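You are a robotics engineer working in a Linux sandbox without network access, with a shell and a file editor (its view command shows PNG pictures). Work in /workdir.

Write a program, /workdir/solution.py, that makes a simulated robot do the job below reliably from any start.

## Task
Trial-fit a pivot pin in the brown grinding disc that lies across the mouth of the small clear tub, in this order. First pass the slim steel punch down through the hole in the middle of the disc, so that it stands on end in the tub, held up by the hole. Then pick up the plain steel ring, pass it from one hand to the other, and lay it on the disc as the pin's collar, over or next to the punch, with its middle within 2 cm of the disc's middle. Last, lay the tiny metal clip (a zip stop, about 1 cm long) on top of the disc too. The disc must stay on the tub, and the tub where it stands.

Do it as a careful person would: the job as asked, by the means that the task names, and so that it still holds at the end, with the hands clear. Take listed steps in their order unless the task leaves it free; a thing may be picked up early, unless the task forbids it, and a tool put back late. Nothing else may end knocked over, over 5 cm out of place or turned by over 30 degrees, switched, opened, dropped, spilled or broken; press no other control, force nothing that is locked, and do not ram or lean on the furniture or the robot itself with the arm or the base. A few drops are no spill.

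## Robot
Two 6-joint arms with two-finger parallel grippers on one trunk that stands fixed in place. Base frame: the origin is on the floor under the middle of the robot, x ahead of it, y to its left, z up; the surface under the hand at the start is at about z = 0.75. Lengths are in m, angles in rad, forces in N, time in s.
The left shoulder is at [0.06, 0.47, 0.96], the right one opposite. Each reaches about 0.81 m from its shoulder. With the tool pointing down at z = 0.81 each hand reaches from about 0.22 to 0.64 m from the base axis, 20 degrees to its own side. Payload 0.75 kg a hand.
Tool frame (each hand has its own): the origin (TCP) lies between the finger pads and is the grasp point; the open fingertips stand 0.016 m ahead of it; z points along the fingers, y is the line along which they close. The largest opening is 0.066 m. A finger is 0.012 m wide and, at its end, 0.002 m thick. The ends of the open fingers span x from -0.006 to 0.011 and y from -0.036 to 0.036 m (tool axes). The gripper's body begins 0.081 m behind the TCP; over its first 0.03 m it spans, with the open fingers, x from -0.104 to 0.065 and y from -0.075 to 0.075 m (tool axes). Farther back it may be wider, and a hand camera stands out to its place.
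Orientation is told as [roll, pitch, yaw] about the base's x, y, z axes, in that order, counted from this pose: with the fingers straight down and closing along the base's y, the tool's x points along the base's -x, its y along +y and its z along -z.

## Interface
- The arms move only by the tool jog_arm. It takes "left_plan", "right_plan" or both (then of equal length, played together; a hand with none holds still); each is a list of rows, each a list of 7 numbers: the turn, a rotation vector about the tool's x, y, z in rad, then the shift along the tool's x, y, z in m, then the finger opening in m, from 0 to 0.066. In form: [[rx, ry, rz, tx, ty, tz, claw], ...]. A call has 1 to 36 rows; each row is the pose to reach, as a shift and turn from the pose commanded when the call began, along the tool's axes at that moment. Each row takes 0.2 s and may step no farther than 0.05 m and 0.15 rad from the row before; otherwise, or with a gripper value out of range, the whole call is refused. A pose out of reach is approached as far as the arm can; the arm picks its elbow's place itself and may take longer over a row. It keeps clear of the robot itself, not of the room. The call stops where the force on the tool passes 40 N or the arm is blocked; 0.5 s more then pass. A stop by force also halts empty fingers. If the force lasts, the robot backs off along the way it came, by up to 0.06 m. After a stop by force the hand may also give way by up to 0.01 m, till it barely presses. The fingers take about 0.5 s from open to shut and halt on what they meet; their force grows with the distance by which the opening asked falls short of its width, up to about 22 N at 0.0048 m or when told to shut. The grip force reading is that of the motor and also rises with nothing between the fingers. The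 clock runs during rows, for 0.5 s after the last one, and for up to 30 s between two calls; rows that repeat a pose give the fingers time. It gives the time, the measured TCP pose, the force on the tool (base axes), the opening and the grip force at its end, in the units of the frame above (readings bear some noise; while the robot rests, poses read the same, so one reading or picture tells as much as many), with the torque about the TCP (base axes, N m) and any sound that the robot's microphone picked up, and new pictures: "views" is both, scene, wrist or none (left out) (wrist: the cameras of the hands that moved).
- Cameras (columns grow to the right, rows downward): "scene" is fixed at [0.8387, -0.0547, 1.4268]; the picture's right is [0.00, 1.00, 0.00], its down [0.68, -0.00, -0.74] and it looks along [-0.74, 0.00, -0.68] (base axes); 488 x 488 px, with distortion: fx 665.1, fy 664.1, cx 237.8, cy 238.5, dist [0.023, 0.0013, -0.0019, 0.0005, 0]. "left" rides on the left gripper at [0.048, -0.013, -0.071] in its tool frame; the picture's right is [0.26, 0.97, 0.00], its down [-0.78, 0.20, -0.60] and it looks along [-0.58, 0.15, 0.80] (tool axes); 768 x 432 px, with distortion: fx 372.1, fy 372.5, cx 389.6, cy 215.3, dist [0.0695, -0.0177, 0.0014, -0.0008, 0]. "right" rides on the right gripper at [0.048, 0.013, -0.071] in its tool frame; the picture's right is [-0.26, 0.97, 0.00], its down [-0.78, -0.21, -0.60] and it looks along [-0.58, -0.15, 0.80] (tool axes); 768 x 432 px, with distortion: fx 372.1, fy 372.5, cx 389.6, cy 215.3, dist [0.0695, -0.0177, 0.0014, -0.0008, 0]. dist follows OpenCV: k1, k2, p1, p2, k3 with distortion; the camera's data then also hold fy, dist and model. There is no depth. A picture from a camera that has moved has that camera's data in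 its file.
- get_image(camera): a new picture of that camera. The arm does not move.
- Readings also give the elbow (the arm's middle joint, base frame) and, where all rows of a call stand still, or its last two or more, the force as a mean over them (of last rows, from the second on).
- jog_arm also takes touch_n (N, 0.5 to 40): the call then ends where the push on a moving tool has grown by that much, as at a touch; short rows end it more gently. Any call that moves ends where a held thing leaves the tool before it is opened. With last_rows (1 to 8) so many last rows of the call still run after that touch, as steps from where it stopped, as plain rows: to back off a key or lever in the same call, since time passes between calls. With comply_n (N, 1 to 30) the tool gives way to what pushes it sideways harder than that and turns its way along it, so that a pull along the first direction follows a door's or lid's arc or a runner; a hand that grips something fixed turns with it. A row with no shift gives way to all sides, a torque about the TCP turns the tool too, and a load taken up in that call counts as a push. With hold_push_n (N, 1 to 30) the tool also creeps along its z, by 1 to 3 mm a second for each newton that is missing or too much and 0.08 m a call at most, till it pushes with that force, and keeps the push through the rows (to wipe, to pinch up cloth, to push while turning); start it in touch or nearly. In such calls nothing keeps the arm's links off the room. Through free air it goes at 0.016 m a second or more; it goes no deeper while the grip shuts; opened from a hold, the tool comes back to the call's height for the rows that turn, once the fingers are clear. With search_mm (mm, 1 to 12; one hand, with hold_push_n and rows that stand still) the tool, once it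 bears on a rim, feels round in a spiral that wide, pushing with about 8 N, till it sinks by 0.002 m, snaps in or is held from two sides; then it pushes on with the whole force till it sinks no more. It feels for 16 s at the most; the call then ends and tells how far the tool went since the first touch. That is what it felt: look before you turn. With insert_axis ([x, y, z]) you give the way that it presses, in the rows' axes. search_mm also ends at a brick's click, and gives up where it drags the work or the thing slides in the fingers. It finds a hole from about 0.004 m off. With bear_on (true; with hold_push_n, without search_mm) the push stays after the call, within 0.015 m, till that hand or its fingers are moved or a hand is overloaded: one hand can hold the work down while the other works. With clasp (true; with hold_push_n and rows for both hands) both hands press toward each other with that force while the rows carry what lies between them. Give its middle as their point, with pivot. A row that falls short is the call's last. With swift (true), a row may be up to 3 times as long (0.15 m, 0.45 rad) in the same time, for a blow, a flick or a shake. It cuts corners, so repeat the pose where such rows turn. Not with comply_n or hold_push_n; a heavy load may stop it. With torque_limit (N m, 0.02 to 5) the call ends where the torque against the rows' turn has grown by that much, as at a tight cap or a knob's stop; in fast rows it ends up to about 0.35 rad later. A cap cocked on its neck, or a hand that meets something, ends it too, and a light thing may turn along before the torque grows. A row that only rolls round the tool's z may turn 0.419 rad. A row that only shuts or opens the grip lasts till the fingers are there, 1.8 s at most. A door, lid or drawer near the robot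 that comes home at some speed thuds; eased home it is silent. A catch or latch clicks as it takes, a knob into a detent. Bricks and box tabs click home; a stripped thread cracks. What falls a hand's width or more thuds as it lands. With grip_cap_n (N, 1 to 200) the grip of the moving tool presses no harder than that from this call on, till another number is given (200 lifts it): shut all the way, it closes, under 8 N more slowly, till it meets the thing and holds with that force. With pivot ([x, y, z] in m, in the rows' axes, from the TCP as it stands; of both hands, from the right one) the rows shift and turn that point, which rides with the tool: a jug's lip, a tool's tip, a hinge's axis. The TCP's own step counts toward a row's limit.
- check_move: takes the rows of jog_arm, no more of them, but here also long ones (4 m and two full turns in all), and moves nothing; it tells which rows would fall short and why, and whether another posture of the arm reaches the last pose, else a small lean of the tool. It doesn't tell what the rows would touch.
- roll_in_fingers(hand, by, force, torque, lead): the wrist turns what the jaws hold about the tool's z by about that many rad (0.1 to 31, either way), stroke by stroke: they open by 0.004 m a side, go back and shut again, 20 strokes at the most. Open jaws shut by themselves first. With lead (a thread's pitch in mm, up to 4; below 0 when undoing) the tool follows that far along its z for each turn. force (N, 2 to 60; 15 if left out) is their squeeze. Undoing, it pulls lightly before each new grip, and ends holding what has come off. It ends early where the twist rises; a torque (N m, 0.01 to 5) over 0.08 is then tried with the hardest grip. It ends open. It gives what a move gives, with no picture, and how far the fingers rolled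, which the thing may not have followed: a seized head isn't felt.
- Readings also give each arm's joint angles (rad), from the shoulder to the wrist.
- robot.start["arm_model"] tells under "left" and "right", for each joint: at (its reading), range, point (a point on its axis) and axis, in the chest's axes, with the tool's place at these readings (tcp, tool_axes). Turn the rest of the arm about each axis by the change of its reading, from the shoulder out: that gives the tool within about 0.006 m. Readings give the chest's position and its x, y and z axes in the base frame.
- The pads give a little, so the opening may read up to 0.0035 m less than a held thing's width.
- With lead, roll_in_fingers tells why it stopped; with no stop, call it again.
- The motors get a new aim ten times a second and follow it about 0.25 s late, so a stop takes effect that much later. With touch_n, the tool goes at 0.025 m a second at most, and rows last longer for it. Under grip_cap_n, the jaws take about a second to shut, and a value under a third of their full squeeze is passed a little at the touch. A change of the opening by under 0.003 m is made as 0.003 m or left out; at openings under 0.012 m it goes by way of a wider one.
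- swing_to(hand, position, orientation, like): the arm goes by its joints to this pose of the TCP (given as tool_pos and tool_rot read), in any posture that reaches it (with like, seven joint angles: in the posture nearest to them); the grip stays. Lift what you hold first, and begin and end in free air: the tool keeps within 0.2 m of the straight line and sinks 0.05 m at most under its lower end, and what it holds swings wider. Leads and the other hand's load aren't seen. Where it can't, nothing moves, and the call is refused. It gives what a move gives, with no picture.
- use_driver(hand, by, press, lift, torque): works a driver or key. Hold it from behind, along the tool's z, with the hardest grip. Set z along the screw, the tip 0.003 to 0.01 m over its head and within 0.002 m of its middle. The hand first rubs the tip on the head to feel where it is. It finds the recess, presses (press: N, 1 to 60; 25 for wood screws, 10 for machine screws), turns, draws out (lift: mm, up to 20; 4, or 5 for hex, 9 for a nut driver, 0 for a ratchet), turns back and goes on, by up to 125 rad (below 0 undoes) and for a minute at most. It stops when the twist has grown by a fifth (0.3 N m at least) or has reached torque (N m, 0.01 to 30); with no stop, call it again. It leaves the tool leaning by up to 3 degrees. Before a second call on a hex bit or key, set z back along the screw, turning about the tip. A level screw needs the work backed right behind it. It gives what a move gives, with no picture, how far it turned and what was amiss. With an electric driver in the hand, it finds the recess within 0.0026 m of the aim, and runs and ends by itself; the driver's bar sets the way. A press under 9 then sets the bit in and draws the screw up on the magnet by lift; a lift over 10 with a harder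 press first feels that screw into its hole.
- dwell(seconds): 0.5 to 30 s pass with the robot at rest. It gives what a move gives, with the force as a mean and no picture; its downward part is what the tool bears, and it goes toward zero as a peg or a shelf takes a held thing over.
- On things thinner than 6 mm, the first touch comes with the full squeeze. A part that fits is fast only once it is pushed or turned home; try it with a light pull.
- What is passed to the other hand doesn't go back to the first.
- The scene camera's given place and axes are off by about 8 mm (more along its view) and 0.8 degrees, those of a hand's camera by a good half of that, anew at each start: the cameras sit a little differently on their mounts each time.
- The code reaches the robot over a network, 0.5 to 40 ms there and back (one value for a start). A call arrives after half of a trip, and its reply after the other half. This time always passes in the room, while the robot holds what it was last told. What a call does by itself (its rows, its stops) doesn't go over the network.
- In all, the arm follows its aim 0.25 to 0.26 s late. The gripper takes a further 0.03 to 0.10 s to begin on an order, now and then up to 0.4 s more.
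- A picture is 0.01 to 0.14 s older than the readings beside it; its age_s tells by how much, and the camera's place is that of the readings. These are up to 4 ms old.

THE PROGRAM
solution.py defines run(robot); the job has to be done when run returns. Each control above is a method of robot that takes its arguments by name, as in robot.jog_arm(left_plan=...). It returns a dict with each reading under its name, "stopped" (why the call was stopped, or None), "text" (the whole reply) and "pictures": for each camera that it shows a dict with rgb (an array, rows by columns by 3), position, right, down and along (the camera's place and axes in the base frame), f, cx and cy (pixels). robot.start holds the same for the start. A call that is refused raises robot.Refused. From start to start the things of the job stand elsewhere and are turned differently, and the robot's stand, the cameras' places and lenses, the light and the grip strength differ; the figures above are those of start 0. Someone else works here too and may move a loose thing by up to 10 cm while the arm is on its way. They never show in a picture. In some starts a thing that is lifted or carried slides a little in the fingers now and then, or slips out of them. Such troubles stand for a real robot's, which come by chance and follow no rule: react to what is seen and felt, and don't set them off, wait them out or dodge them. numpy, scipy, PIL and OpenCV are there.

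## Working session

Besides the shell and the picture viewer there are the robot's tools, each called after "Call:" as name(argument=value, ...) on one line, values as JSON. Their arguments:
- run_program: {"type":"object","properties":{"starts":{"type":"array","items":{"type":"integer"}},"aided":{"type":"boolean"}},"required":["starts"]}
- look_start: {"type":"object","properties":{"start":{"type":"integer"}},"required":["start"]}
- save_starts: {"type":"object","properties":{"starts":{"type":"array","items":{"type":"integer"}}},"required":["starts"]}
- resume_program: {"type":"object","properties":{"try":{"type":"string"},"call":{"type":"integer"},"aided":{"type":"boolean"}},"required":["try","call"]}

Start 0 reads:
time: 0.0
left_tool_pos: [0.3274, 0.1341, 1.0229]
left_tool_rot: [0.009, 0.009, -0.002]
left_wrist_force: [-0.1, -1.1, 0.5]
left_wrist_torque: [0.05, 0.01, 0.01]
left_opening: 0.0659
left_gripper_force: 0.0
left_joint angles: [0.897, 0.25, 0.0, 1.365, 0.002, 1.539, 0.895]
left_elbow: [0.1421, 0.3668, 1.2361]
right_tool_pos: [0.3674, -0.1996, 1.0364]
right_tool_rot: [-0.006, 0.007, 0.003]
right_wrist_force: [0.2, 0.1, 0.3]
right_wrist_torque: [-0.04, -0.03, 0.02]
right_opening: 0.0659
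right_gripper_force: 0.0
right_joint angles: [0.721, 0.178, 0.0, 1.421, 0.002, 1.552, 0.717]
right_elbow: [0.144, -0.3958, 1.245]
chest position: [0.0002, 0.0, 0.9601]
chest axes: [[1.0, -0.0002, 0.0], [0.0002, 1.0, 0.0], [0.0, 0.0, 1.0]]
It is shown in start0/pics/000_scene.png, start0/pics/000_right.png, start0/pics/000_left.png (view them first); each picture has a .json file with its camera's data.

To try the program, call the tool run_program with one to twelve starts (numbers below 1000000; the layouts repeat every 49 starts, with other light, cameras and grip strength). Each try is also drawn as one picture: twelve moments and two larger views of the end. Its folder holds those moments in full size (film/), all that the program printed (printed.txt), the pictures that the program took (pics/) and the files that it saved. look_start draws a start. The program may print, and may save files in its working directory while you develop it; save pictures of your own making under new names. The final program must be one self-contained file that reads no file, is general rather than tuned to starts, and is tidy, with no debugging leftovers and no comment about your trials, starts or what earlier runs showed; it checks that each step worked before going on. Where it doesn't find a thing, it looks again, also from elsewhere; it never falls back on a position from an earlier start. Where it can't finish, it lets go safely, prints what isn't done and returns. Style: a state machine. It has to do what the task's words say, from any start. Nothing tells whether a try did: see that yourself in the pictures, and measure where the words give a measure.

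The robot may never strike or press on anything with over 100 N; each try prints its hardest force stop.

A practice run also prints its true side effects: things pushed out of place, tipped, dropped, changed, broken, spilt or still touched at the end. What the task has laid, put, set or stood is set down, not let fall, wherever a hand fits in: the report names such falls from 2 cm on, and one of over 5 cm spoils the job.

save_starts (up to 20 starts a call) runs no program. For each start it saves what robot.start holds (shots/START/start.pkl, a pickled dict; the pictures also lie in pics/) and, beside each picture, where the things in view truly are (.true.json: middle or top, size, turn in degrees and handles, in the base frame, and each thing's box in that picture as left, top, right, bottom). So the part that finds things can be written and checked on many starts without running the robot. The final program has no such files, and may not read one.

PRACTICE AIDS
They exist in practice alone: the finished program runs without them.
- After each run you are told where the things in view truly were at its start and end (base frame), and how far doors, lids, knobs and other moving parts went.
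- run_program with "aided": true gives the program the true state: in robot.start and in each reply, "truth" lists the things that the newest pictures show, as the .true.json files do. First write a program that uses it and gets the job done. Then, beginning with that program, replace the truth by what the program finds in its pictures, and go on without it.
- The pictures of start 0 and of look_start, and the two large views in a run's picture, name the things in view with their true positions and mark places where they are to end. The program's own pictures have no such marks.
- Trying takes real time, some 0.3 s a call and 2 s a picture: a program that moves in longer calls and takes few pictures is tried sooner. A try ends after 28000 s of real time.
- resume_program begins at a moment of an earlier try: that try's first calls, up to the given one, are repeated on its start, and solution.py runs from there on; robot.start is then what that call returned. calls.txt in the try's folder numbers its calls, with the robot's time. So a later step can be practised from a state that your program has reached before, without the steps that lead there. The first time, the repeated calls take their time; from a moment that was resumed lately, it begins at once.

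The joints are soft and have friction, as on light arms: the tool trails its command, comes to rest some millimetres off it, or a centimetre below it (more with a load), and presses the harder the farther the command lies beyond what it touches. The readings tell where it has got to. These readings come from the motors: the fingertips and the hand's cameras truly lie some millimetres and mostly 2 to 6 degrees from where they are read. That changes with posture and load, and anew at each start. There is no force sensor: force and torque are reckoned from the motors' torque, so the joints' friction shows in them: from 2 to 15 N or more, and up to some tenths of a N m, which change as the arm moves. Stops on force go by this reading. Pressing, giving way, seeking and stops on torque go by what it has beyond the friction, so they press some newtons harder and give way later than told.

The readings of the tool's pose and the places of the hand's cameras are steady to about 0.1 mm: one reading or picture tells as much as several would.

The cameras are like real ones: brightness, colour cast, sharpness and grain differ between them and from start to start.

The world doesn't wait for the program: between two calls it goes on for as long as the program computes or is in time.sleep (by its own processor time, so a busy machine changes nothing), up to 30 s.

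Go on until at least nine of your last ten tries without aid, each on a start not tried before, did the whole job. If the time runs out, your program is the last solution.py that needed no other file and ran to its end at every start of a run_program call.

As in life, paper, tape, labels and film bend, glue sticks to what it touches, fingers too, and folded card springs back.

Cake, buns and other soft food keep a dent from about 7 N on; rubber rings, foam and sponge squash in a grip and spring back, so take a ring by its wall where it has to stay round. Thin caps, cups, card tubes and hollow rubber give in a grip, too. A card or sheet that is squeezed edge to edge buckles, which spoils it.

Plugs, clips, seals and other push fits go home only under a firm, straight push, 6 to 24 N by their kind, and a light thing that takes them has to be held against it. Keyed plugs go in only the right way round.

```bash
cd /workdir; ls -laR . | head -50; cat start0/pics/*.json; nproc; free -g; python3 -V; pip list 2>/dev/null
```

```text
.:
total 16
drwxr-xr-x  4 agent agent 4096 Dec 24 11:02 .
drwxr-xr-x 22 root  root  4096 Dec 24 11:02 ..
drwxr-xr-x  2 agent agent 4096 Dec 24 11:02 pics
drwxr-xr-x  3 agent agent 4096 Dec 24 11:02 start0

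./pics:
total 8
drwxr-xr-x 2 agent agent 4096 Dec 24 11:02 .
drwxr-xr-x 4 agent agent 4096 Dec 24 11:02 ..

./start0:
total 12
drwxr-xr-x 3 agent agent 4096 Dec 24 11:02 .
drwxr-xr-x 4 agent agent 4096 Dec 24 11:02 ..
drwxr-xr-x 2 agent agent 4096 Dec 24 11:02 pics

./start0/pics:
total 1324
drwxr-xr-x 2 agent agent   4096 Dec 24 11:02 .
drwxr-xr-x 3 agent agent   4096 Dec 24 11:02 ..
-rw-r--r-- 1 agent agent    276 Jan  1  1970 000_left.json
-rw-r--r-- 1 agent agent 486800 Jan  1  1970 000_left.png
-rw-r--r-- 1 agent agent    279 Jan  1  1970 000_right.json
-rw-r--r-- 1 agent agent 502985 Jan  1  1970 000_right.png
-rw-r--r-- 1 agent agent    272 Jan  1  1970 000_scene.json
-rw-r--r-- 1 agent agent 340237 Jan  1  1970 000_scene.png
{"position": [0.2795, 0.1211, 1.0944], "right": [-0.255, 0.9669, 0.0108], "down": [0.7809, 0.1994, 0.5919], "along": [0.5701, 0.1594, -0.8059], "f": 372.1, "cx": 389.6, "cy": 215.3, "fy": 372.5, "dist": [0.0695, -0.0177, 0.0014, -0.0008, 0], "model": "radial", "age_s": 0.046}{"position": [0.3199, -0.1863, 1.1079], "right": [0.2515, 0.9678, -0.0072], "down": [0.7811, -0.1985, 0.592], "along": [0.5715, -0.1545, -0.8059], "f": 372.1, "cx": 389.6, "cy": 215.3, "fy": 372.5, "dist": [0.0695, -0.0177, 0.0014, -0.0008, 0], "model": "radial", "age_s": 0.027}{"position": [0.8387, -0.0547, 1.4268], "right": [0.0017, 1.0, 0.0], "down": [0.6752, -0.0011, -0.7376], "along": [-0.7376, 0.0013, -0.6752], "f": 665.1, "cx": 237.8, "cy": 238.5, "fy": 664.1, "dist": [0.023, 0.0013, -0.0019, 0.0005, 0], "model": "radial", "age_s": 0.068}2
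               total        used        free      shared  buff/cache   available
Mem:               3           0           3           0           0           3
Swap:              0           0           0
Python 3.13.15
```

View /workdir/start0/pics/000_scene.png

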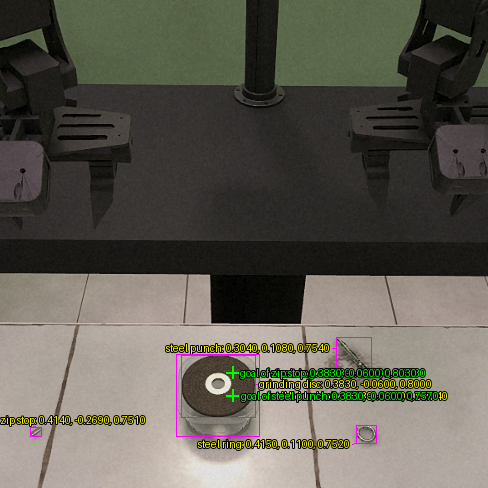

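View /workdir/start0/pics/000_right.png

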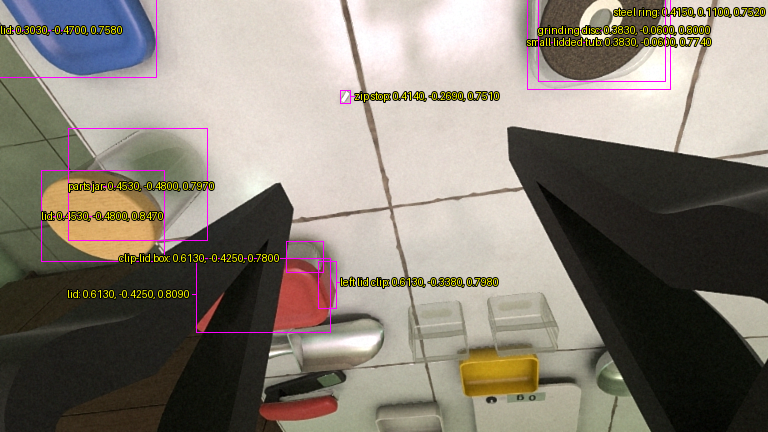

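View /workdir/start0/pics/000_left.png

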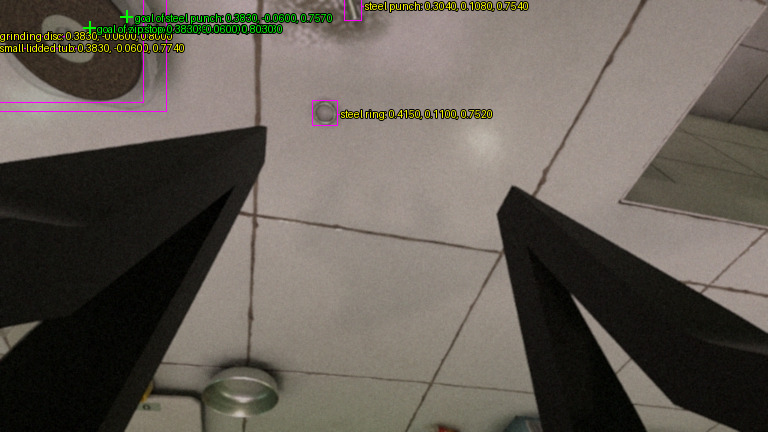

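Call:
save_starts(starts=[0,1,2,3,4,5,6,7,8,9,10,11,12,13,14,15,16,17,18,19])

```text
shots/0: start.pkl, pics/000_scene.true.json, pics/000_right.true.json, pics/000_left.true.json
shots/1: start.pkl, pics/000_scene.true.json, pics/000_right.true.json, pics/000_left.true.json
shots/2: start.pkl, pics/000_scene.true.json, pics/000_right.true.json, pics/000_left.true.json
shots/3: start.pkl, pics/000_scene.true.json, pics/000_right.true.json, pics/000_left.true.json
shots/4: start.pkl, pics/000_scene.true.json, pics/000_right.true.json, pics/000_left.true.json
shots/5: start.pkl, pics/000_scene.true.json, pics/000_right.true.json, pics/000_left.true.json
shots/6: start.pkl, pics/000_scene.true.json, pics/000_right.true.json, pics/000_left.true.json
shots/7: start.pkl, pics/000_scene.true.json, pics/000_right.true.json, pics/000_left.true.json
shots/8: start.pkl, pics/000_scene.true.json, pics/000_right.true.json, pics/000_left.true.json
shots/9: start.pkl, pics/000_scene.true.json, pics/000_right.true.json, pics/000_left.true.json
shots/10: start.pkl, pics/000_scene.true.json, pics/000_right.true.json, pics/000_left.true.json
shots/11: start.pkl, pics/000_scene.true.json, pics/000_right.true.json, pics/000_left.true.json
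shots/12: start.pkl, pics/000_scene.true.json, pics/000_right.true.json, pics/000_left.true.json
shots/13: start.pkl, pics/000_scene.true.json, pics/000_right.true.json, pics/000_left.true.json
shots/14: start.pkl, pics/000_scene.true.json, pics/000_right.true.json, pics/000_left.true.json
shots/15: start.pkl, pics/000_scene.true.json, pics/000_right.true.json, pics/000_left.true.json
shots/16: start.pkl, pics/000_scene.true.json, pics/000_right.true.json, pics/000_left.true.json
shots/17: start.pkl, pics/000_scene.true.json, pics/000_right.true.json, pics/000_left.true.json
shots/18: start.pkl, pics/000_scene.true.json, pics/000_right.true.json, pics/000_left.true.json
shots/19: start.pkl, pics/000_scene.true.json, pics/000_right.true.json, pics/000_left.true.json
```

```bash
cd /workdir; python3 -c "
import numpy, scipy, PIL, cv2
print(numpy.__version__, scipy.__version__, PIL.__version__, cv2.__version__)
import importlib
for m in ['matplotlib','sklearn','skimage','torch','numba','mujoco']:
    try:
        importlib.import_module(m); print(m,'ok')
    except Exception as e: print(m,'no')
"; which gcc g++ cc; ls -R shots | head -40
```

```text
2.3.5 1.16.1 12.3.0 4.12.0
matplotlib no
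sklearn no
skimage no
torch no
numba no
mujoco ok
shots:
0
1
10
11
12
13
14
15
16
17
18
19
2
3
4
5
6
7
8
9

shots/0:
pics
start.pkl

shots/0/pics:
000_left.json
000_left.png
000_left.true.json
000_right.json
000_right.png
000_right.true.json
000_scene.json
000_scene.png
000_scene.true.json

shots/1:
pics
start.pklwhich: no gcc in (/usr/local/sbin:/usr/local/bin:/usr/sbin:/usr/bin:/sbin:/bin)
which: no g++ in (/usr/local/sbin:/usr/local/bin:/usr/sbin:/usr/bin:/sbin:/bin)
which: no cc in (/usr/local/sbin:/usr/local/bin:/usr/sbin:/usr/bin:/sbin:/bin)
```

```bash
cd /workdir; cat shots/0/pics/000_scene.true.json; echo; cat shots/0/pics/000_right.true.json; echo; python3 -c "
import pickle, numpy as np
d=pickle.load(open('shots/0/start.pkl','rb'))
for k,v in d.items():
    if k=='pictures':
        for c,p in v.items():
            print(c,{a:(b if a!='rgb' else b.shape) for a,b in p.items()})
    else: print(k, repr(v))
"
```

```text
{"time_s": 0.0, "things": [{"name": "steel punch", "centre": [0.304, 0.108, 0.754], "size": [0.064, 0.008, 0.008], "yaw": 30.0, "tilt": 0, "foot_top_z": [0.75, 0.758], "box": [336, 337, 371, 376]}, {"name": "small lidded tub", "centre": [0.383, -0.06, 0.774], "size": [0.092, 0.092, 0.048], "yaw": -90.0, "tilt": 0, "foot_top_z": [0.75, 0.798], "box": [176, 354, 259, 436]}, {"name": "steel ring", "centre": [0.415, 0.11, 0.752], "size": [0.025, 0.025, 0.006], "yaw": -171.0, "tilt": 0, "foot_top_z": [0.749, 0.755], "box": [356, 425, 376, 443]}, {"name": "grinding disc", "centre": [0.383, -0.06, 0.8], "size": [0.084, 0.084, 0.004], "yaw": -90.0, "tilt": 0, "foot_top_z": [0.798, 0.802], "box": [181, 355, 255, 417]}, {"name": "zip stop", "centre": [0.414, -0.269, 0.751], "size": [0.012, 0.005, 0.003], "yaw": 134.0, "tilt": 0, "foot_top_z": [0.75, 0.753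], "box": [30, 427, 41, 436]}, {"name": "lid", "centre": [0.453, -0.48, 0.847], "size": [0.085, 0.085, 0.025], "yaw": -90.0, "tilt": 0, "foot_top_z": [0.834, 0.86]}, {"name": "left lid clip", "centre": [0.613, -0.338, 0.798], "moves": "turns", "axis": [1.0, 0.0, 0.0], "pivot": [0.613, -0.341, 0.812], "now": -0.0, "shut_open": [0.0, 100.0]}, {"name": "parts jar", "centre": [0.453, -0.48, 0.797], "size": [0.085, 0.085, 0.094], "yaw": -90.0, "tilt": 0, "foot_top_z": [0.75, 0.844]}, {"name": "lid", "centre": [0.303, -0.47, 0.758], "size": [0.1, 0.1, 0.017], "yaw": -90.0, "tilt": 0, "foot_top_z": [0.75, 0.767]}, {"name": "lid", "centre": [0.613, -0.425, 0.809], "size": [0.17, 0.098, 0.017], "yaw": -90.0, "tilt": 0, "foot_top_z": [0.801, 0.818]}, {"name": "clip-lid box", "centre": [0.613, -0.425, 0.78], "size": [0.171, 0.09, 0.061], "yaw": -90.0, "tilt": 0, "foot_top_z": [0.75, 0.811]}]}
{"time_s": 0.0, "things": [{"name": "steel punch", "centre": [0.304, 0.108, 0.754], "size": [0.064, 0.008, 0.008], "yaw": 30.0, "tilt": 0, "foot_top_z": [0.75, 0.758]}, {"name": "small lidded tub", "centre": [0.383, -0.06, 0.774], "size": [0.092, 0.092, 0.048], "yaw": -90.0, "tilt": 0, "foot_top_z": [0.75, 0.798], "box": [527, -7, 670, 89]}, {"name": "steel ring", "centre": [0.415, 0.11, 0.752], "size": [0.025, 0.025, 0.006], "yaw": -171.0, "tilt": 0, "foot_top_z": [0.749, 0.755], "box": [779, -1, 788, 23]}, {"name": "grinding disc", "centre": [0.383, -0.06, 0.8], "size": [0.084, 0.084, 0.004], "yaw": -90.0, "tilt": 0, "foot_top_z": [0.798, 0.802], "box": [538, -7, 665, 81]}, {"name": "zip stop", "centre": [0.414, -0.269, 0.751], "size": [0.012, 0.005, 0.003], "yaw": 134.0, "tilt": 0, "foot_top_z": [0.75, 0.753], "box": [340, 90, 350, 103]}, {"name": "lid", "centre": [0.453, -0.48, 0.847], "size":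 [0.085, 0.085, 0.025], "yaw": -90.0, "tilt": 0, "foot_top_z": [0.834, 0.86], "box": [41, 170, 164, 261]}, {"name": "left lid clip", "centre": [0.613, -0.338, 0.798], "moves": "turns", "axis": [1.0, 0.0, 0.0], "pivot": [0.613, -0.341, 0.812], "now": -0.0, "shut_open": [0.0, 100.0], "box": [318, 261, 336, 308]}, {"name": "parts jar", "centre": [0.453, -0.48, 0.797], "size": [0.085, 0.085, 0.094], "yaw": -90.0, "tilt": 0, "foot_top_z": [0.75, 0.844], "box": [68, 128, 207, 240]}, {"name": "lid", "centre": [0.303, -0.47, 0.758], "size": [0.1, 0.1, 0.017], "yaw": -90.0, "tilt": 0, "foot_top_z": [0.75, 0.767], "box": [-6, -11, 156, 77]}, {"name": "lid", "centre": [0.613, -0.425, 0.809], "size": [0.17, 0.098, 0.017], "yaw": -90.0, "tilt": 0, "foot_top_z": [0.801, 0.818], "box": [196, 258, 330, 332]}, {"name": "clip-lid box", "centre": [0.613, -0.425, 0.78], "size": [0.171, 0.09, 0.061], "yaw": -90.0, "tilt": 0, "foot_top_z": [0.75, 0.811], "box": [286, 241, 323, 272]}]}
stopped None
text 'time: 0.0\nleft_tool_pos: [0.3274, 0.1341, 1.0229]\nleft_tool_rot: [0.009, 0.009, -0.002]\nleft_wrist_force: [-0.1, -1.1, 0.5]\nleft_wrist_torque: [0.05, 0.01, 0.01]\nleft_opening: 0.0659\nleft_gripper_force: 0.0\nleft_joint angles: [0.897, 0.25, 0.0, 1.365, 0.002, 1.539, 0.895]\nleft_elbow: [0.1421, 0.3668, 1.2361]\nright_tool_pos: [0.3674, -0.1996, 1.0364]\nright_tool_rot: [-0.006, 0.007, 0.003]\nright_wrist_force: [0.2, 0.1, 0.3]\nright_wrist_torque: [-0.04, -0.03, 0.02]\nright_opening: 0.0659\nright_gripper_force: 0.0\nright_joint angles: [0.721, 0.178, 0.0, 1.421, 0.002, 1.552, 0.717]\nright_elbow: [0.144, -0.3958, 1.245]\nchest position: [0.0002, 0.0, 0.9601]\nchest axes: [[1.0, -0.0002, 0.0], [0.0002, 1.0, 0.0], [0.0, 0.0, 1.0]]'
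time 0.0
left_tool_pos [0.3274, 0.1341, 1.0229]
left_tool_rot [0.009, 0.009, -0.002]
left_wrist_force [-0.1, -1.1, 0.5]
left_wrist_torque [0.05, 0.01, 0.01]
left_opening 0.0659
left_gripper_force 0.0
left_joint angles [0.897, 0.25, 0.0, 1.365, 0.002, 1.539, 0.895]
left_elbow [0.1421, 0.3668, 1.2361]
right_tool_pos [0.3674, -0.1996, 1.0364]
right_tool_rot [-0.006, 0.007, 0.003]
right_wrist_force [0.2, 0.1, 0.3]
right_wrist_torque [-0.04, -0.03, 0.02]
right_opening 0.0659
right_gripper_force 0.0
right_joint angles [0.721, 0.178, 0.0, 1.421, 0.002, 1.552, 0.717]
right_elbow [0.144, -0.3958, 1.245]
chest position [0.0002, 0.0, 0.9601]
chest axes [[1.0, -0.0002, 0.0], [0.0002, 1.0, 0.0], [0.0, 0.0, 1.0]]
scene {'position': array([ 0.8387, -0.0547,  1.4268]), 'right': array([0.0017, 1.    , 0.    ]), 'down': array([ 0.6752, -0.0011, -0.7376]), 'along': array([-0.7376,  0.0013, -0.6752]), 'f': 665.1, 'cx': 237.8, 'cy': 238.5, 'fy': 664.1, 'dist': array([ 0.023 ,  0.0013, -0.0019,  0.0005,  0.    ]), 'model': 'radial', 'age_s': 0.068, 'rgb': (488, 488, 3)}
right {'position': array([ 0.3199, -0.1863,  1.1079]), 'right': array([ 0.2515,  0.9678, -0.0072]), 'down': array([ 0.7811, -0.1985,  0.592 ]), 'along': array([ 0.5715, -0.1545, -0.8059]), 'f': 372.1, 'cx': 389.6, 'cy': 215.3, 'fy': 372.5, 'dist': array([ 0.0695, -0.0177,  0.0014, -0.0008,  0.    ]), 'model': 'radial', 'age_s': 0.027, 'rgb': (432, 768, 3)}
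left {'position': array([0.2795, 0.1211, 1.0944]), 'right': array([-0.255 ,  0.9669,  0.0108]), 'down': array([0.7809, 0.1994, 0.5919]), 'along': array([ 0.5701,  0.1594, -0.8059]), 'f': 372.1, 'cx': 389.6, 'cy': 215.3, 'fy': 372.5, 'dist': array([ 0.0695, -0.0177,  0.0014, -0.0008,  0.    ]), 'model': 'radial', 'age_s': 0.046, 'rgb': (432, 768, 3)}
arm_model {'left': {'at': [0.89762, 0.25011, 0.0, 1.36467, 0.0014, 1.53938, 0.89483], 'range': [[-3.05433, 3.05433], [-1.81514, 1.22173], [0.0, 0.0], [0.03491, 3.10669], [-3.05433, 3.05433], [-1.8326, 2.19911], [-3.05433, 3.05433]], 'point': [[0.06, 0.47, -0.048], [0.06, 0.47, 0.0], [0.06, 0.47, 0.0], [0.1423, 0.3668, 0.2759], [0.2668, 0.2106, 0.2671], [0.3291, 0.1325, 0.2627], [0.3282, 0.1334, 0.158]], 'axis': [[0.0, 0.0, -1.0], [0.7819, 0.6234, 0.0], [0.0, 0.0, 0.0], [0.7819, 0.6234, 0.0], [-0.6228, 0.7811, 0.044], [0.7819, 0.6235, -0.0014], [0.0089, -0.0089, 0.9999]], 'slides': [False, False, False, False, False, False, False], 'tcp': [0.3274, 0.1343, 0.063], 'tool_axes': [[-1.0, 0.002, 0.0081], [0.0021, 1.0, 0.0089], [-0.0081, 0.0089, -0.9999]]}, 'right': {'at': [0.721, 0.17785, 0.0, 1.42105, 0.00087, 1.55212, 0.71646], 'range': [[-3.05433, 3.05433], [-1.81514, 1.22173], [0.0, 0.0], [0.03491, 3.10669], [-3.05433, 3.05433], [-1.8326, 2.19911], [-3.05433, 3.05433]], 'point': [[0.06, -0.47, -0.0481], [0.06, -0.47, 0.0], [0.06, -0.47, 0.0], [0.1439, -0.3963, 0.2847], [0.2941, -0.2643, 0.2791], [0.3691, -0.1983, 0.2763], [0.3683, -0.1989, 0.1716]], 'axis': [[0.0, 0.0, 1.0], [-0.6601, 0.7511, 0.0], [0.0, 0.0, 0.0], [-0.6601, 0.7511, 0.0], [0.7508, 0.6599, -0.0281], [-0.6601, 0.7512, 0.0009], [-0.0076, -0.0055, -1.0]], 'slides': [False, False, False, False, False, False, False], 'tcp': [0.3677, -0.1994, 0.0766], 'tool_axes': [[-1.0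, -0.0037, 0.0069], [-0.0037, 1.0, -0.0055], [-0.0068, -0.0055, -1.0]]}}
```

Call:
save_starts(starts=[20,21,22,23,24,25,26,27,28,29,30,31,32,33,34,35,36,37,38,39])

```text
shots/20: start.pkl, pics/000_scene.true.json, pics/000_right.true.json, pics/000_left.true.json
shots/21: start.pkl, pics/000_scene.true.json, pics/000_right.true.json, pics/000_left.true.json
shots/22: start.pkl, pics/000_scene.true.json, pics/000_right.true.json, pics/000_left.true.json
shots/23: start.pkl, pics/000_scene.true.json, pics/000_right.true.json, pics/000_left.true.json
shots/24: start.pkl, pics/000_scene.true.json, pics/000_right.true.json, pics/000_left.true.json
shots/25: start.pkl, pics/000_scene.true.json, pics/000_right.true.json, pics/000_left.true.json
shots/26: start.pkl, pics/000_scene.true.json, pics/000_right.true.json, pics/000_left.true.json
shots/27: start.pkl, pics/000_scene.true.json, pics/000_right.true.json, pics/000_left.true.json
shots/28: start.pkl, pics/000_scene.true.json, pics/000_right.true.json, pics/000_left.true.json
shots/29: start.pkl, pics/000_scene.true.json, pics/000_right.true.json, pics/000_left.true.json
shots/30: start.pkl, pics/000_scene.true.json, pics/000_right.true.json, pics/000_left.true.json
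shots/31: start.pkl, pics/000_scene.true.json, pics/000_right.true.json, pics/000_left.true.json
shots/32: start.pkl, pics/000_scene.true.json, pics/000_right.true.json, pics/000_left.true.json
shots/33: start.pkl, pics/000_scene.true.json, pics/000_right.true.json, pics/000_left.true.json
shots/34: start.pkl, pics/000_scene.true.json, pics/000_right.true.json, pics/000_left.true.json
shots/35: start.pkl, pics/000_scene.true.json, pics/000_right.true.json, pics/000_left.true.json
shots/36: start.pkl, pics/000_scene.true.json, pics/000_right.true.json, pics/000_left.true.json
shots/37: start.pkl, pics/000_scene.true.json, pics/000_right.true.json, pics/000_left.true.json
shots/38: start.pkl, pics/000_scene.true.json, pics/000_right.true.json, pics/000_left.true.json
shots/39: start.pkl, pics/000_scene.true.json, pics/000_right.true.json, pics/000_left.true.json
```

```bash
cd /workdir; mkdir -p tools view; cat > tools/summ.py <<'E'
import json,pickle,glob,os,numpy as np
for s in sorted(int(x) for x in os.listdir('shots')):
    t=json.load(open(f'shots/{s}/pics/000_scene.true.json'))['things']
    d=pickle.load(open(f'shots/{s}/start.pkl','rb'))
    o=f'{s:3d} '
    for n in ['steel punch','steel ring','grinding disc','small lidded tub','zip stop']:
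        for x in t:
            if x['name']==n: o+=f"| {n.split()[-1]} {x['centre']} {[round(1000*a) for a in x['size']]} {x['yaw']:.0f}{'' if 'box' in x else ' NOBOX'} "
    print(o)
for s in sorted(int(x) for x in os.listdir('shots')):
    t=json.load(open(f'shots/{s}/pics/000_scene.true.json'))['things']
    d=pickle.load(open(f'shots/{s}/start.pkl','rb'))
    print(s,d['left_tool_pos'],d['right_tool_pos'],d['scene' ] if 'scene' in d else d['pictures']['scene']['position'],d['pictures']['scene']['f'],d['pictures']['scene']['rgb'].shape,d['pictures']['left']['f'],d['pictures']['left']['rgb'].shape, d['chest position'], [ (x['name'],x['centre'][:2]) for x in t if x['name'] not in ['steel punch','steel ring','grinding disc','small lidded tub','zip stop']][:3])
E
python3 tools/summ.py
```

```text
  0 | punch [0.304, 0.108, 0.754] [64, 8, 8] 30 | ring [0.415, 0.11, 0.752] [25, 25, 6] -171 | disc [0.383, -0.06, 0.8] [84, 84, 4] -90 | tub [0.383, -0.06, 0.774] [92, 92, 48] -90 | stop [0.414, -0.269, 0.751] [12, 5, 3] 134 
  1 | punch [0.384, 0.03, 0.754] [64, 8, 8] -131 | ring [0.473, 0.102, 0.752] [25, 25, 6] 119 | disc [0.366, -0.11, 0.8] [84, 84, 4] -90 | tub [0.366, -0.11, 0.774] [92, 92, 48] -90 | stop [0.464, -0.238, 0.751] [12, 5, 3] 156 
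  2 | punch [0.437, 0.186, 0.754] [64, 8, 8] 81 | ring [0.598, 0.246, 0.752] [25, 25, 6] -72 | disc [0.499, -0.06, 0.8] [84, 84, 4] -90 | tub [0.499, -0.06, 0.774] [92, 92, 48] -90 | stop [0.508, -0.221, 0.751] [12, 5, 3] -122 NOBOX 
  3 | punch [0.423, 0.138, 0.754] [64, 8, 8] -73 | ring [0.505, 0.193, 0.752] [25, 25, 6] -34 | disc [0.374, -0.06, 0.8] [84, 84, 4] -90 | tub [0.374, -0.06, 0.774] [92, 92, 48] -90 | stop [0.513, -0.294, 0.751] [12, 5, 3] -63 NOBOX 
  4 | punch [0.375, 0.139, 0.754] [64, 8, 8] 146 | ring [0.474, 0.108, 0.752] [25, 25, 6] 74 | disc [0.453, -0.11, 0.8] [84, 84, 4] -90 | tub [0.453, -0.11, 0.774] [92, 92, 48] -90 | stop [0.388, -0.22, 0.751] [12, 5, 3] -80 
  5 | punch [0.409, 0.228, 0.754] [64, 8, 8] -160 | ring [0.496, 0.151, 0.752] [25, 25, 6] -132 | disc [0.474, -0.01, 0.8] [84, 84, 4] -90 | tub [0.474, -0.01, 0.774] [92, 92, 48] -90 | stop [0.553, -0.102, 0.751] [12, 5, 3] -153 
  6 | punch [0.37, 0.199, 0.754] [64, 8, 8] -94 | ring [0.487, 0.307, 0.752] [25, 25, 6] 58 | disc [0.41, 0.01, 0.8] [84, 84, 4] -90 | tub [0.41, 0.01, 0.774] [92, 92, 48] -90 | stop [0.496, -0.173, 0.751] [12, 5, 3] 55 
  7 | punch [0.445, 0.214, 0.754] [64, 8, 8] 136 | ring [0.574, 0.229, 0.752] [25, 25, 6] 74 | disc [0.532, -0.06, 0.8] [84, 84, 4] -90 | tub [0.532, -0.06, 0.774] [92, 92, 48] -90 | stop [0.462, -0.245, 0.751] [12, 5, 3] 56 NOBOX 
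  8 | punch [0.483, 0.165, 0.754] [64, 8, 8] 177 | ring [0.571, 0.17, 0.752] [25, 25, 6] -139 | disc [0.418, -0.06, 0.8] [84, 84, 4] -90 | tub [0.418, -0.06, 0.774] [92, 92, 48] -90 | stop [0.51, -0.358, 0.751] [12, 5, 3] -132 NOBOX 
  9 | punch [0.465, 0.161, 0.754] [64, 8, 8] -27 | ring [0.571, 0.231, 0.752] [25, 25, 6] -53 | disc [0.511, -0.06, 0.8] [84, 84, 4] -90 | tub [0.511, -0.06, 0.774] [92, 92, 48] -90 | stop [0.67, -0.26, 0.751] [12, 5, 3] -13 
 10 | punch [0.48, 0.126, 0.754] [64, 8, 8] 20 | ring [0.559, 0.236, 0.752] [25, 25, 6] -68 | disc [0.449, -0.01, 0.8] [84, 84, 4] -90 | tub [0.449, -0.01, 0.774] [92, 92, 48] -90 | stop [0.35, -0.157, 0.751] [12, 5, 3] 67 NOBOX 
 11 | punch [0.36, 0.063, 0.754] [64, 8, 8] -66 | ring [0.515, 0.096, 0.752] [25, 25, 6] -147 | disc [0.448, -0.06, 0.8] [84, 84, 4] -90 | tub [0.448, -0.06, 0.774] [92, 92, 48] -90 | stop [0.573, -0.309, 0.751] [12, 5, 3] -1 
 12 | punch [0.416, 0.164, 0.754] [64, 8, 8] -97 | ring [0.466, 0.071, 0.752] [25, 25, 6] 38 | disc [0.41, -0.092, 0.8] [84, 84, 4] -90 | tub [0.41, -0.092, 0.774] [92, 92, 48] -90 | stop [0.35, -0.249, 0.751] [12, 5, 3] -162 
 13 | punch [0.538, 0.155, 0.754] [64, 8, 8] -60 | ring [0.607, 0.114, 0.752] [25, 25, 6] 32 | disc [0.427, -0.06, 0.8] [84, 84, 4] -90 | tub [0.427, -0.06, 0.774] [92, 92, 48] -90 | stop [0.389, -0.213, 0.751] [12, 5, 3] -126 NOBOX 
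 14 | punch [0.411, 0.165, 0.754] [64, 8, 8] -113 | ring [0.587, 0.146, 0.752] [25, 25, 6] 130 | disc [0.434, -0.06, 0.8] [84, 84, 4] -90 | tub [0.434, -0.06, 0.774] [92, 92, 48] -90 | stop [0.471, -0.26, 0.751] [12, 5, 3] -100 
 15 | punch [0.452, 0.144, 0.754] [64, 8, 8] -2 | ring [0.549, 0.09, 0.752] [25, 25, 6] -81 | disc [0.373, -0.06, 0.8] [84, 84, 4] -90 | tub [0.373, -0.06, 0.774] [92, 92, 48] -90 | stop [0.559, -0.199, 0.751] [12, 5, 3] -5 
 16 | punch [0.408, 0.235, 0.754] [64, 8, 8] 51 | ring [0.49, 0.135, 0.752] [25, 25, 6] 61 | disc [0.373, -0.06, 0.8] [84, 84, 4] -90 | tub [0.373, -0.06, 0.774] [92, 92, 48] -90 | stop [0.465, -0.356, 0.751] [12, 5, 3] -175 NOBOX 
 17 | punch [0.352, 0.103, 0.754] [64, 8, 8] -46 | ring [0.503, 0.177, 0.752] [25, 25, 6] -32 | disc [0.475, -0.06, 0.8] [84, 84, 4] -90 | tub [0.475, -0.06, 0.774] [92, 92, 48] -90 | stop [0.506, -0.318, 0.751] [12, 5, 3] -84 NOBOX 
 18 | punch [0.473, 0.211, 0.754] [64, 8, 8] 169 | ring [0.515, 0.101, 0.752] [25, 25, 6] -176 | disc [0.455, -0.06, 0.8] [84, 84, 4] -90 | tub [0.455, -0.06, 0.774] [92, 92, 48] -90 | stop [0.599, -0.153, 0.751] [12, 5, 3] -40 
 19 | punch [0.374, 0.217, 0.754] [64, 8, 8] 176 | ring [0.544, 0.215, 0.752] [25, 25, 6] -174 | disc [0.379, -0.06, 0.8] [84, 84, 4] -90 | tub [0.379, -0.06, 0.774] [92, 92, 48] -90 | stop [0.283, -0.24, 0.751] [12, 5, 3] -97 NOBOX 
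 20 | punch [0.323, 0.158, 0.754] [64, 8, 8] -135 | ring [0.455, 0.133, 0.752] [25, 25, 6] 4 | disc [0.41, -0.091, 0.8] [84, 84, 4] -90 | tub [0.41, -0.091, 0.774] [92, 92, 48] -90 | stop [0.495, -0.212, 0.751] [12, 5, 3] -167 
 21 | punch [0.384, 0.083, 0.754] [64, 8, 8] 67 | ring [0.518, 0.115, 0.752] [25, 25, 6] 158 | disc [0.463, -0.06, 0.8] [84, 84, 4] -90 | tub [0.463, -0.06, 0.774] [92, 92, 48] -90 | stop [0.559, -0.167, 0.751] [12, 5, 3] -99 
 22 | punch [0.395, 0.228, 0.754] [64, 8, 8] 63 | ring [0.504, 0.191, 0.752] [25, 25, 6] 156 | disc [0.417, -0.06, 0.8] [84, 84, 4] -90 | tub [0.417, -0.06, 0.774] [92, 92, 48] -90 | stop [0.373, -0.181, 0.751] [12, 5, 3] -155 NOBOX 
 23 | punch [0.475, 0.087, 0.754] [64, 8, 8] -156 | ring [0.568, 0.211, 0.752] [25, 25, 6] 2 | disc [0.507, -0.06, 0.8] [84, 84, 4] -90 | tub [0.507, -0.06, 0.774] [92, 92, 48] -90 | stop [0.673, -0.195, 0.751] [12, 5, 3] 86 
 24 | punch [0.427, 0.218, 0.754] [64, 8, 8] 86 | ring [0.474, 0.213, 0.752] [25, 25, 6] 146 | disc [0.446, -0.06, 0.8] [84, 84, 4] -90 | tub [0.446, -0.06, 0.774] [92, 92, 48] -90 
 25 | punch [0.38, 0.179, 0.754] [64, 8, 8] 32 | ring [0.518, 0.184, 0.752] [25, 25, 6] 83 | disc [0.379, -0.06, 0.8] [84, 84, 4] -90 | tub [0.379, -0.06, 0.774] [92, 92, 48] -90 | stop [0.375, -0.333, 0.751] [12, 5, 3] -80 
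 26 | punch [0.495, 0.156, 0.754] [64, 8, 8] 89 | ring [0.529, 0.261, 0.752] [25, 25, 6] 147 | disc [0.41, 0.014, 0.8] [84, 84, 4] -90 | tub [0.41, 0.014, 0.774] [92, 92, 48] -90 | stop [0.546, -0.178, 0.751] [12, 5, 3] -142 
 27 | punch [0.431, 0.194, 0.754] [64, 8, 8] 122 | ring [0.462, 0.078, 0.752] [25, 25, 6] 103 | disc [0.426, -0.06, 0.8] [84, 84, 4] -90 | tub [0.426, -0.06, 0.774] [92, 92, 48] -90 | stop [0.361, -0.134, 0.751] [12, 5, 3] -115 
 28 | punch [0.412, 0.135, 0.754] [64, 8, 8] 113 | ring [0.515, 0.031, 0.752] [25, 25, 6] -156 | disc [0.389, -0.11, 0.8] [84, 84, 4] -90 | tub [0.389, -0.11, 0.774] [92, 92, 48] -90 | stop [0.292, -0.245, 0.751] [12, 5, 3] -107 
 29 | punch [0.373, 0.177, 0.754] [64, 8, 8] 160 | ring [0.483, 0.265, 0.752] [25, 25, 6] -46 | disc [0.441, -0.01, 0.8] [84, 84, 4] -90 | tub [0.441, -0.01, 0.774] [92, 92, 48] -90 
 30 | punch [0.503, 0.035, 0.754] [64, 8, 8] 97 | ring [0.56, 0.057, 0.752] [25, 25, 6] 92 | disc [0.482, -0.11, 0.8] [84, 84, 4] -90 | tub [0.482, -0.11, 0.774] [92, 92, 48] -90 | stop [0.498, -0.177, 0.751] [12, 5, 3] -97 
 31 | punch [0.355, 0.188, 0.754] [64, 8, 8] -140 | ring [0.464, 0.171, 0.752] [25, 25, 6] 153 | disc [0.438, -0.01, 0.8] [84, 84, 4] -90 | tub [0.438, -0.01, 0.774] [92, 92, 48] -90 | stop [0.606, -0.101, 0.751] [12, 5, 3] 105 
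 32 | punch [0.516, 0.187, 0.754] [64, 8, 8] 79 | ring [0.595, 0.128, 0.752] [25, 25, 6] -65 | disc [0.481, -0.06, 0.8] [84, 84, 4] -90 | tub [0.481, -0.06, 0.774] [92, 92, 48] -90 | stop [0.637, -0.263, 0.751] [12, 5, 3] -91 
 33 | punch [0.545, 0.13, 0.754] [64, 8, 8] 170 | ring [0.575, 0.246, 0.752] [25, 25, 6] 98 | disc [0.528, -0.01, 0.8] [84, 84, 4] -90 | tub [0.528, -0.01, 0.774] [92, 92, 48] -90 | stop [0.43, -0.205, 0.751] [12, 5, 3] -169 NOBOX 
 34 | punch [0.521, 0.197, 0.754] [64, 8, 8] -24 | ring [0.538, 0.152, 0.752] [25, 25, 6] 13 | disc [0.48, -0.06, 0.8] [84, 84, 4] -90 | tub [0.48, -0.06, 0.774] [92, 92, 48] -90 | stop [0.558, -0.192, 0.751] [12, 5, 3] -125 
 35 | punch [0.467, 0.175, 0.754] [64, 8, 8] 116 | ring [0.538, 0.182, 0.752] [25, 25, 6] 47 | disc [0.46, -0.087, 0.8] [84, 84, 4] -90 | tub [0.46, -0.087, 0.774] [92, 92, 48] -90 | stop [0.526, -0.323, 0.751] [12, 5, 3] 65 NOBOX 
 36 | punch [0.491, 0.191, 0.754] [64, 8, 8] -158 | ring [0.559, 0.225, 0.752] [25, 25, 6] 36 | disc [0.456, -0.06, 0.8] [84, 84, 4] -90 | tub [0.456, -0.06, 0.774] [92, 92, 48] -90 | stop [0.579, -0.147, 0.751] [12, 5, 3] -30 
 37 | punch [0.363, 0.125, 0.754] [64, 8, 8] -66 | ring [0.478, 0.193, 0.752] [25, 25, 6] -101 | disc [0.41, -0.037, 0.8] [84, 84, 4] -90 | tub [0.41, -0.037, 0.774] [92, 92, 48] -90 | stop [0.562, -0.236, 0.751] [12, 5, 3] -58 
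 38 | punch [0.4, 0.136, 0.754] [64, 8, 8] 43 | ring [0.52, 0.089, 0.752] [25, 25, 6] -171 | disc [0.451, -0.06, 0.8] [84, 84, 4] -90 | tub [0.451, -0.06, 0.774] [92, 92, 48] -90 | stop [0.424, -0.14, 0.751] [12, 5, 3] -80 
 39 | punch [0.447, 0.286, 0.754] [64, 8, 8] -157 | ring [0.526, 0.238, 0.752] [25, 25, 6] 40 | disc [0.466, -0.01, 0.8] [84, 84, 4] -90 | tub [0.466, -0.01, 0.774] [92, 92, 48] -90 | stop [0.559, -0.095, 0.751] [12, 5, 3] 144 
0 [0.3274, 0.1341, 1.0229] [0.3674, -0.1996, 1.0364] [ 0.8387 -0.0547  1.4268] 665.1 (488, 488, 3) 372.1 (432, 768, 3) [0.0002, 0.0, 0.9601] [('lid', [0.453, -0.48]), ('left lid clip', [0.613, -0.338]), ('parts jar', [0.453, -0.48])]
1 [0.346, 0.0739, 0.9818] [0.3274, -0.2608, 1.0775] [ 0.899  -0.2876  1.336 ] 588.4 (488, 488, 3) 372.1 (432, 768, 3) [-0.0001, -0.0001, 0.9599] [('lid', [0.436, -0.53]), ('left lid clip', [0.596, -0.388]), ('parts jar', [0.436, -0.53])]
2 [0.3165, 0.1598, 1.0538] [0.3379, -0.1047, 0.9826] [1.0343 0.2763 1.3463] 568.6 (488, 488, 3) 372.1 (432, 768, 3) [-0.0, -0.0, 0.9599] [('lid', [0.419, -0.47])]
3 [0.3407, 0.0984, 1.0302] [0.3306, -0.1276, 0.9834] [ 0.694  -0.905   2.1892] 665.1 (488, 488, 3) 372.1 (432, 768, 3) [0.0001, 0.0, 0.9601] [('left lid clip', [0.604, -0.338]), ('lid', [0.444, -0.48]), ('lid', [0.294, -0.47])]
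4 [0.3414, 0.093, 0.9819] [0.3446, -0.2372, 1.0513] [0.7227 0.2082 1.4869] 595.5 (488, 488, 3) 372.1 (432, 768, 3) [-0.0001, 0.0, 0.9602] [('lid', [0.523, -0.53]), ('lid', [0.373, -0.52]), ('parts jar', [0.523, -0.53])]
5 [0.3553, 0.2209, 1.0209] [0.3436, -0.0848, 1.0351] [ 0.8515 -0.2273  1.4452] 580.9 (488, 488, 3) 372.1 (432, 768, 3) [0.0, 0.0001, 0.9601] [('lid', [0.394, -0.42])]
6 [0.3149, 0.1625, 1.0714] [0.3397, -0.1005, 1.0079] [0.9858 0.2639 1.3399] 570.4 (488, 488, 3) 372.1 (432, 768, 3) [-0.0, -0.0001, 0.9601] [('lid', [0.48, -0.41]), ('lid', [0.33, -0.4]), ('left lid clip', [0.64, -0.268])]
7 [0.332, 0.1242, 1.0241] [0.3338, -0.1172, 0.9832] [1.0547 0.5876 1.6566] 665.1 (488, 488, 3) 372.1 (432, 768, 3) [0.0001, -0.0001, 0.96] [('lid', [0.452, -0.47])]
8 [0.3433, 0.0868, 1.0329] [0.356, -0.2196, 1.0331] [0.7278 0.5343 1.3334] 551.4 (488, 488, 3) 372.1 (432, 768, 3) [-0.0002, 0.0001, 0.96] [('lid', [0.488, -0.48]), ('lid', [0.338, -0.47]), ('parts jar', [0.488, -0.48])]
9 [0.3344, 0.1155, 0.9826] [0.2633, -0.1215, 1.091] [ 1.0516 -0.3307  1.4097] 542.9 (488, 488, 3) 372.1 (432, 768, 3) [-0.0001, 0.0, 0.96] []
10 [0.3119, 0.1666, 1.0583] [0.3429, -0.0867, 0.9822] [0.3843 0.6958 1.3283] 601.3 (488, 488, 3) 372.1 (432, 768, 3) [-0.0, -0.0001, 0.96] [('lid', [0.369, -0.42]), ('lid', [0.519, -0.43]), ('parts jar', [0.519, -0.43])]
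11 [0.3333, 0.1195, 1.0234] [0.3042, -0.1819, 1.0924] [ 1.2004 -0.2287  1.7123] 665.1 (488, 488, 3) 372.1 (432, 768, 3) [0.0001, 0.0001, 0.96] [('lid', [0.518, -0.48]), ('lid', [0.368, -0.47])]
12 [0.3374, 0.1076, 0.9826] [0.3502, -0.2284, 1.0869] [0.7551 0.0601 1.5354] 611.8 (488, 488, 3) 372.1 (432, 768, 3) [0.0, -0.0001, 0.96] [('lid', [0.48, -0.512]), ('lid', [0.33, -0.502]), ('left lid clip', [0.64, -0.37])]
13 [0.4131, 0.7698, 0.9767] [0.268, -0.1111, 1.0751] [0.608  1.0875 1.4224] 581.6 (488, 488, 3) 372.1 (432, 768, 3) [0.0, 0.0001, 0.9599] []
14 [0.3847, 0.1645, 0.9832] [0.386, -0.1608, 0.9833] [ 0.962  -0.0121  1.4495] 578.8 (488, 488, 3) 372.1 (432, 768, 3) [-0.0002, 0.0001, 0.96] [('lid', [0.504, -0.48]), ('left lid clip', [0.664, -0.338]), ('lid', [0.354, -0.47])]
15 [0.3341, 0.117, 0.9831] [0.3085, -0.1745, 1.0852] [0.6731 0.3035 1.5669] 600.2 (488, 488, 3) 372.1 (432, 768, 3) [0.0001, -0.0, 0.96] [('lid', [0.443, -0.48]), ('lid', [0.293, -0.47]), ('left lid clip', [0.603, -0.338])]
16 [0.3367, 0.1102, 1.0109] [0.3155, -0.161, 1.0911] [0.8892 0.1677 1.506 ] 500.4 (488, 488, 3) 372.1 (432, 768, 3) [-0.0, -0.0001, 0.96] [('lid', [0.443, -0.48]), ('left lid clip', [0.603, -0.338])]
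17 [0.2727, 0.0991, 1.0577] [0.3005, -0.1876, 1.1067] [0.6931 0.5032 1.3845] 538.3 (488, 488, 3) 372.1 (432, 768, 3) [-0.0, -0.0, 0.9601] []
18 [0.3192, 0.1542, 1.0597] [0.3307, -0.1274, 1.0161] [ 0.622  -0.5163  1.4407] 584.1 (488, 488, 3) 372.1 (432, 768, 3) [-0.0, 0.0, 0.9599] [('lid', [0.375, -0.47])]
19 [0.3361, 0.11, 1.0432] [0.3213, -0.1495, 1.0589] [0.9701 0.1295 1.4065] 572.2 (488, 488, 3) 372.1 (432, 768, 3) [-0.0001, 0.0, 0.9598] [('lid', [0.449, -0.48]), ('left lid clip', [0.609, -0.338]), ('lid', [0.299, -0.47])]
20 [0.3371, 0.1085, 0.9833] [0.2683, -0.11, 1.083] [0.8464 0.2697 1.4147] 590.9 (488, 488, 3) 372.1 (432, 768, 3) [-0.0001, -0.0002, 0.9602] []
21 [0.3812, 0.1732, 0.9831] [0.3243, -0.1423, 1.0209] [ 0.8776 -0.1198  1.4898] 594.7 (488, 488, 3) 372.1 (432, 768, 3) [-0.0001, -0.0001, 0.96] [('lid', [0.383, -0.47]), ('lid', [0.533, -0.48])]
22 [0.3103, 0.1717, 1.0871] [0.3833, -0.1664, 0.9836] [0.765  0.3215 1.4648] 544.3 (488, 488, 3) 372.1 (432, 768, 3) [-0.0002, -0.0001, 0.96] [('lid', [0.487, -0.48]), ('left lid clip', [0.647, -0.338]), ('lid', [0.337, -0.47])]
23 [0.2655, 0.1161, 1.066] [0.3766, -0.1824, 1.0156] [ 0.9653 -0.059   1.5502] 569.4 (488, 488, 3) 372.1 (432, 768, 3) [0.0002, 0.0001, 0.96] [('lid', [0.427, -0.47]), ('lid', [0.577, -0.48]), ('left lid clip', [0.737, -0.338])]
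24 [0.3353, 0.1157, 1.0383] [0.3759, -0.183, 0.9836] [0.8726 0.5302 1.8044] 665.1 (488, 488, 3) 372.1 (432, 768, 3) [-0.0002, 0.0001, 0.9598] [('lid', [0.516, -0.48]), ('lid', [0.366, -0.47]), ('parts jar', [0.516, -0.48])]
25 [0.3263, 0.1381, 1.0164] [0.3223, -0.147, 1.0199] [ 0.6709 -0.6856  1.3396] 599.1 (488, 488, 3) 372.1 (432, 768, 3) [0.0001, 0.0, 0.96] [('lid', [0.449, -0.48]), ('left lid clip', [0.609, -0.338]), ('lid', [0.299, -0.47])]
26 [0.3567, 0.219, 1.0396] [0.3354, -0.1146, 0.9837] [0.962  0.2449 1.4165] 576.3 (488, 488, 3) 372.1 (432, 768, 3) [0.0002, -0.0002, 0.9598] [('lid', [0.48, -0.406]), ('lid', [0.33, -0.396]), ('parts jar', [0.48, -0.406])]
27 [0.3252, 0.1414, 1.0351] [0.3078, -0.1749, 1.1] [ 0.7508 -0.0535  1.5167] 605.3 (488, 488, 3) 372.1 (432, 768, 3) [-0.0, -0.0, 0.96] [('lid', [0.496, -0.48])]
28 [0.3485, 0.0613, 0.9821] [0.3582, -0.2165, 1.0572] [ 0.0478 -0.3475  1.53  ] 628.0 (488, 488, 3) 372.1 (432, 768, 3) [0.0001, 0.0001, 0.9599] [('lid', [0.459, -0.53]), ('left lid clip', [0.619, -0.388]), ('parts jar', [0.459, -0.53])]
29 [0.3118, 0.1686, 1.0793] [0.3385, -0.1022, 0.983] [0.921  0.1958 1.4744] 525.2 (488, 488, 3) 372.1 (432, 768, 3) [0.0002, 0.0001, 0.9601] [('lid', [0.361, -0.42]), ('lid', [0.511, -0.43]), ('parts jar', [0.511, -0.43])]
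30 [0.3484, 0.064, 1.0073] [0.3823, -0.2695, 1.0444] [ 1.0068 -0.3004  1.2812] 652.1 (488, 488, 3) 372.1 (432, 768, 3) [0.0001, 0.0001, 0.96] [('lid', [0.552, -0.53]), ('lid', [0.402, -0.52]), ('parts jar', [0.552, -0.53])]
31 [0.318, 0.156, 1.0278] [0.2754, -0.0917, 1.0586] [ 0.3446 -0.5955  1.3956] 611.8 (488, 488, 3) 372.1 (432, 768, 3) [-0.0002, -0.0, 0.96] []
32 [0.3417, 0.094, 1.0278] [0.3063, -0.178, 1.101] [ 1.1312 -0.1214  1.341 ] 614.1 (488, 488, 3) 372.1 (432, 768, 3) [-0.0, 0.0002, 0.96] []
33 [0.3137, 0.1656, 1.0985] [0.3398, -0.0996, 1.0197] [0.693  0.4895 1.4894] 608.5 (488, 488, 3) 372.1 (432, 768, 3) [-0.0001, -0.0002, 0.9598] [('lid', [0.448, -0.42])]
34 [0.3748, 0.1847, 1.012] [0.3163, -0.1588, 1.0587] [0.9539 0.3307 1.351 ] 600.8 (488, 488, 3) 372.1 (432, 768, 3) [0.0, -0.0001, 0.9599] [('lid', [0.4, -0.47]), ('lid', [0.55, -0.48])]
35 [0.3279, 0.1342, 1.0431] [0.2974, -0.1922, 1.092] [0.7286 0.3831 1.5045] 545.1 (488, 488, 3) 372.1 (432, 768, 3) [0.0, -0.0002, 0.96] []
36 [0.3062, 0.1781, 1.1042] [0.3266, -0.1376, 1.0082] [0.8392 0.1615 1.5599] 571.1 (488, 488, 3) 372.1 (432, 768, 3) [-0.0001, -0.0001, 0.9601] [('lid', [0.376, -0.47]), ('lid', [0.526, -0.48])]
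37 [0.3161, 0.16, 1.0615] [0.3332, -0.1189, 1.0441] [ 0.8089 -0.7726  1.6855] 665.1 (488, 488, 3) 372.1 (432, 768, 3) [0.0001, 0.0, 0.96] [('lid', [0.48, -0.457]), ('lid', [0.33, -0.447]), ('left lid clip', [0.64, -0.315])]
38 [0.3314, 0.1254, 0.9833] [0.3315, -0.1243, 1.0153] [0.625  0.3349 1.5089] 622.1 (488, 488, 3) 372.1 (432, 768, 3) [0.0001, -0.0001, 0.9599] [('lid', [0.371, -0.47]), ('lid', [0.521, -0.48])]
39 [0.3208, 0.1514, 1.0533] [0.3322, -0.1221, 1.0147] [0.902  0.1812 1.4891] 628.8 (488, 488, 3) 372.1 (432, 768, 3) [0.0001, -0.0001, 0.9599] [('lid', [0.386, -0.42]), ('lid', [0.536, -0.43]), ('parts jar', [0.536, -0.43])]
```

```bash
cd /workdir; cat > tools/mont.py <<'E'
import cv2,numpy as np,pickle,sys
def mont(ims,n):
    h=max(i.shape[0] for i in ims);w=max(i.shape[1] for i in ims)
    ims=[cv2.copyMakeBorder(i,0,h-i.shape[0],0,w-i.shape[1],0) for i in ims]
    while len(ims)%n: ims.append(np.zeros_like(ims[0]))
    return np.vstack([np.hstack(ims[i:i+n]) for i in range(0,len(ims),n)])
if __name__=='__main__':
    for k in range(2):
        ims=[]
        for s in range(20*k,20*k+20):
            d=pickle.load(open(f'shots/{s}/start.pkl','rb'))
            im=d['pictures']['scene']['rgb'][-270:,:,::-1].copy()
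            cv2.putText(im,str(s),(5,20),0,.7,(0,255,255),2)
            ims.append(im)
        cv2.imwrite(f'view/scenes{k}.png',mont(ims,4))
E
python3 tools/mont.py
```

```text
(no output)
```

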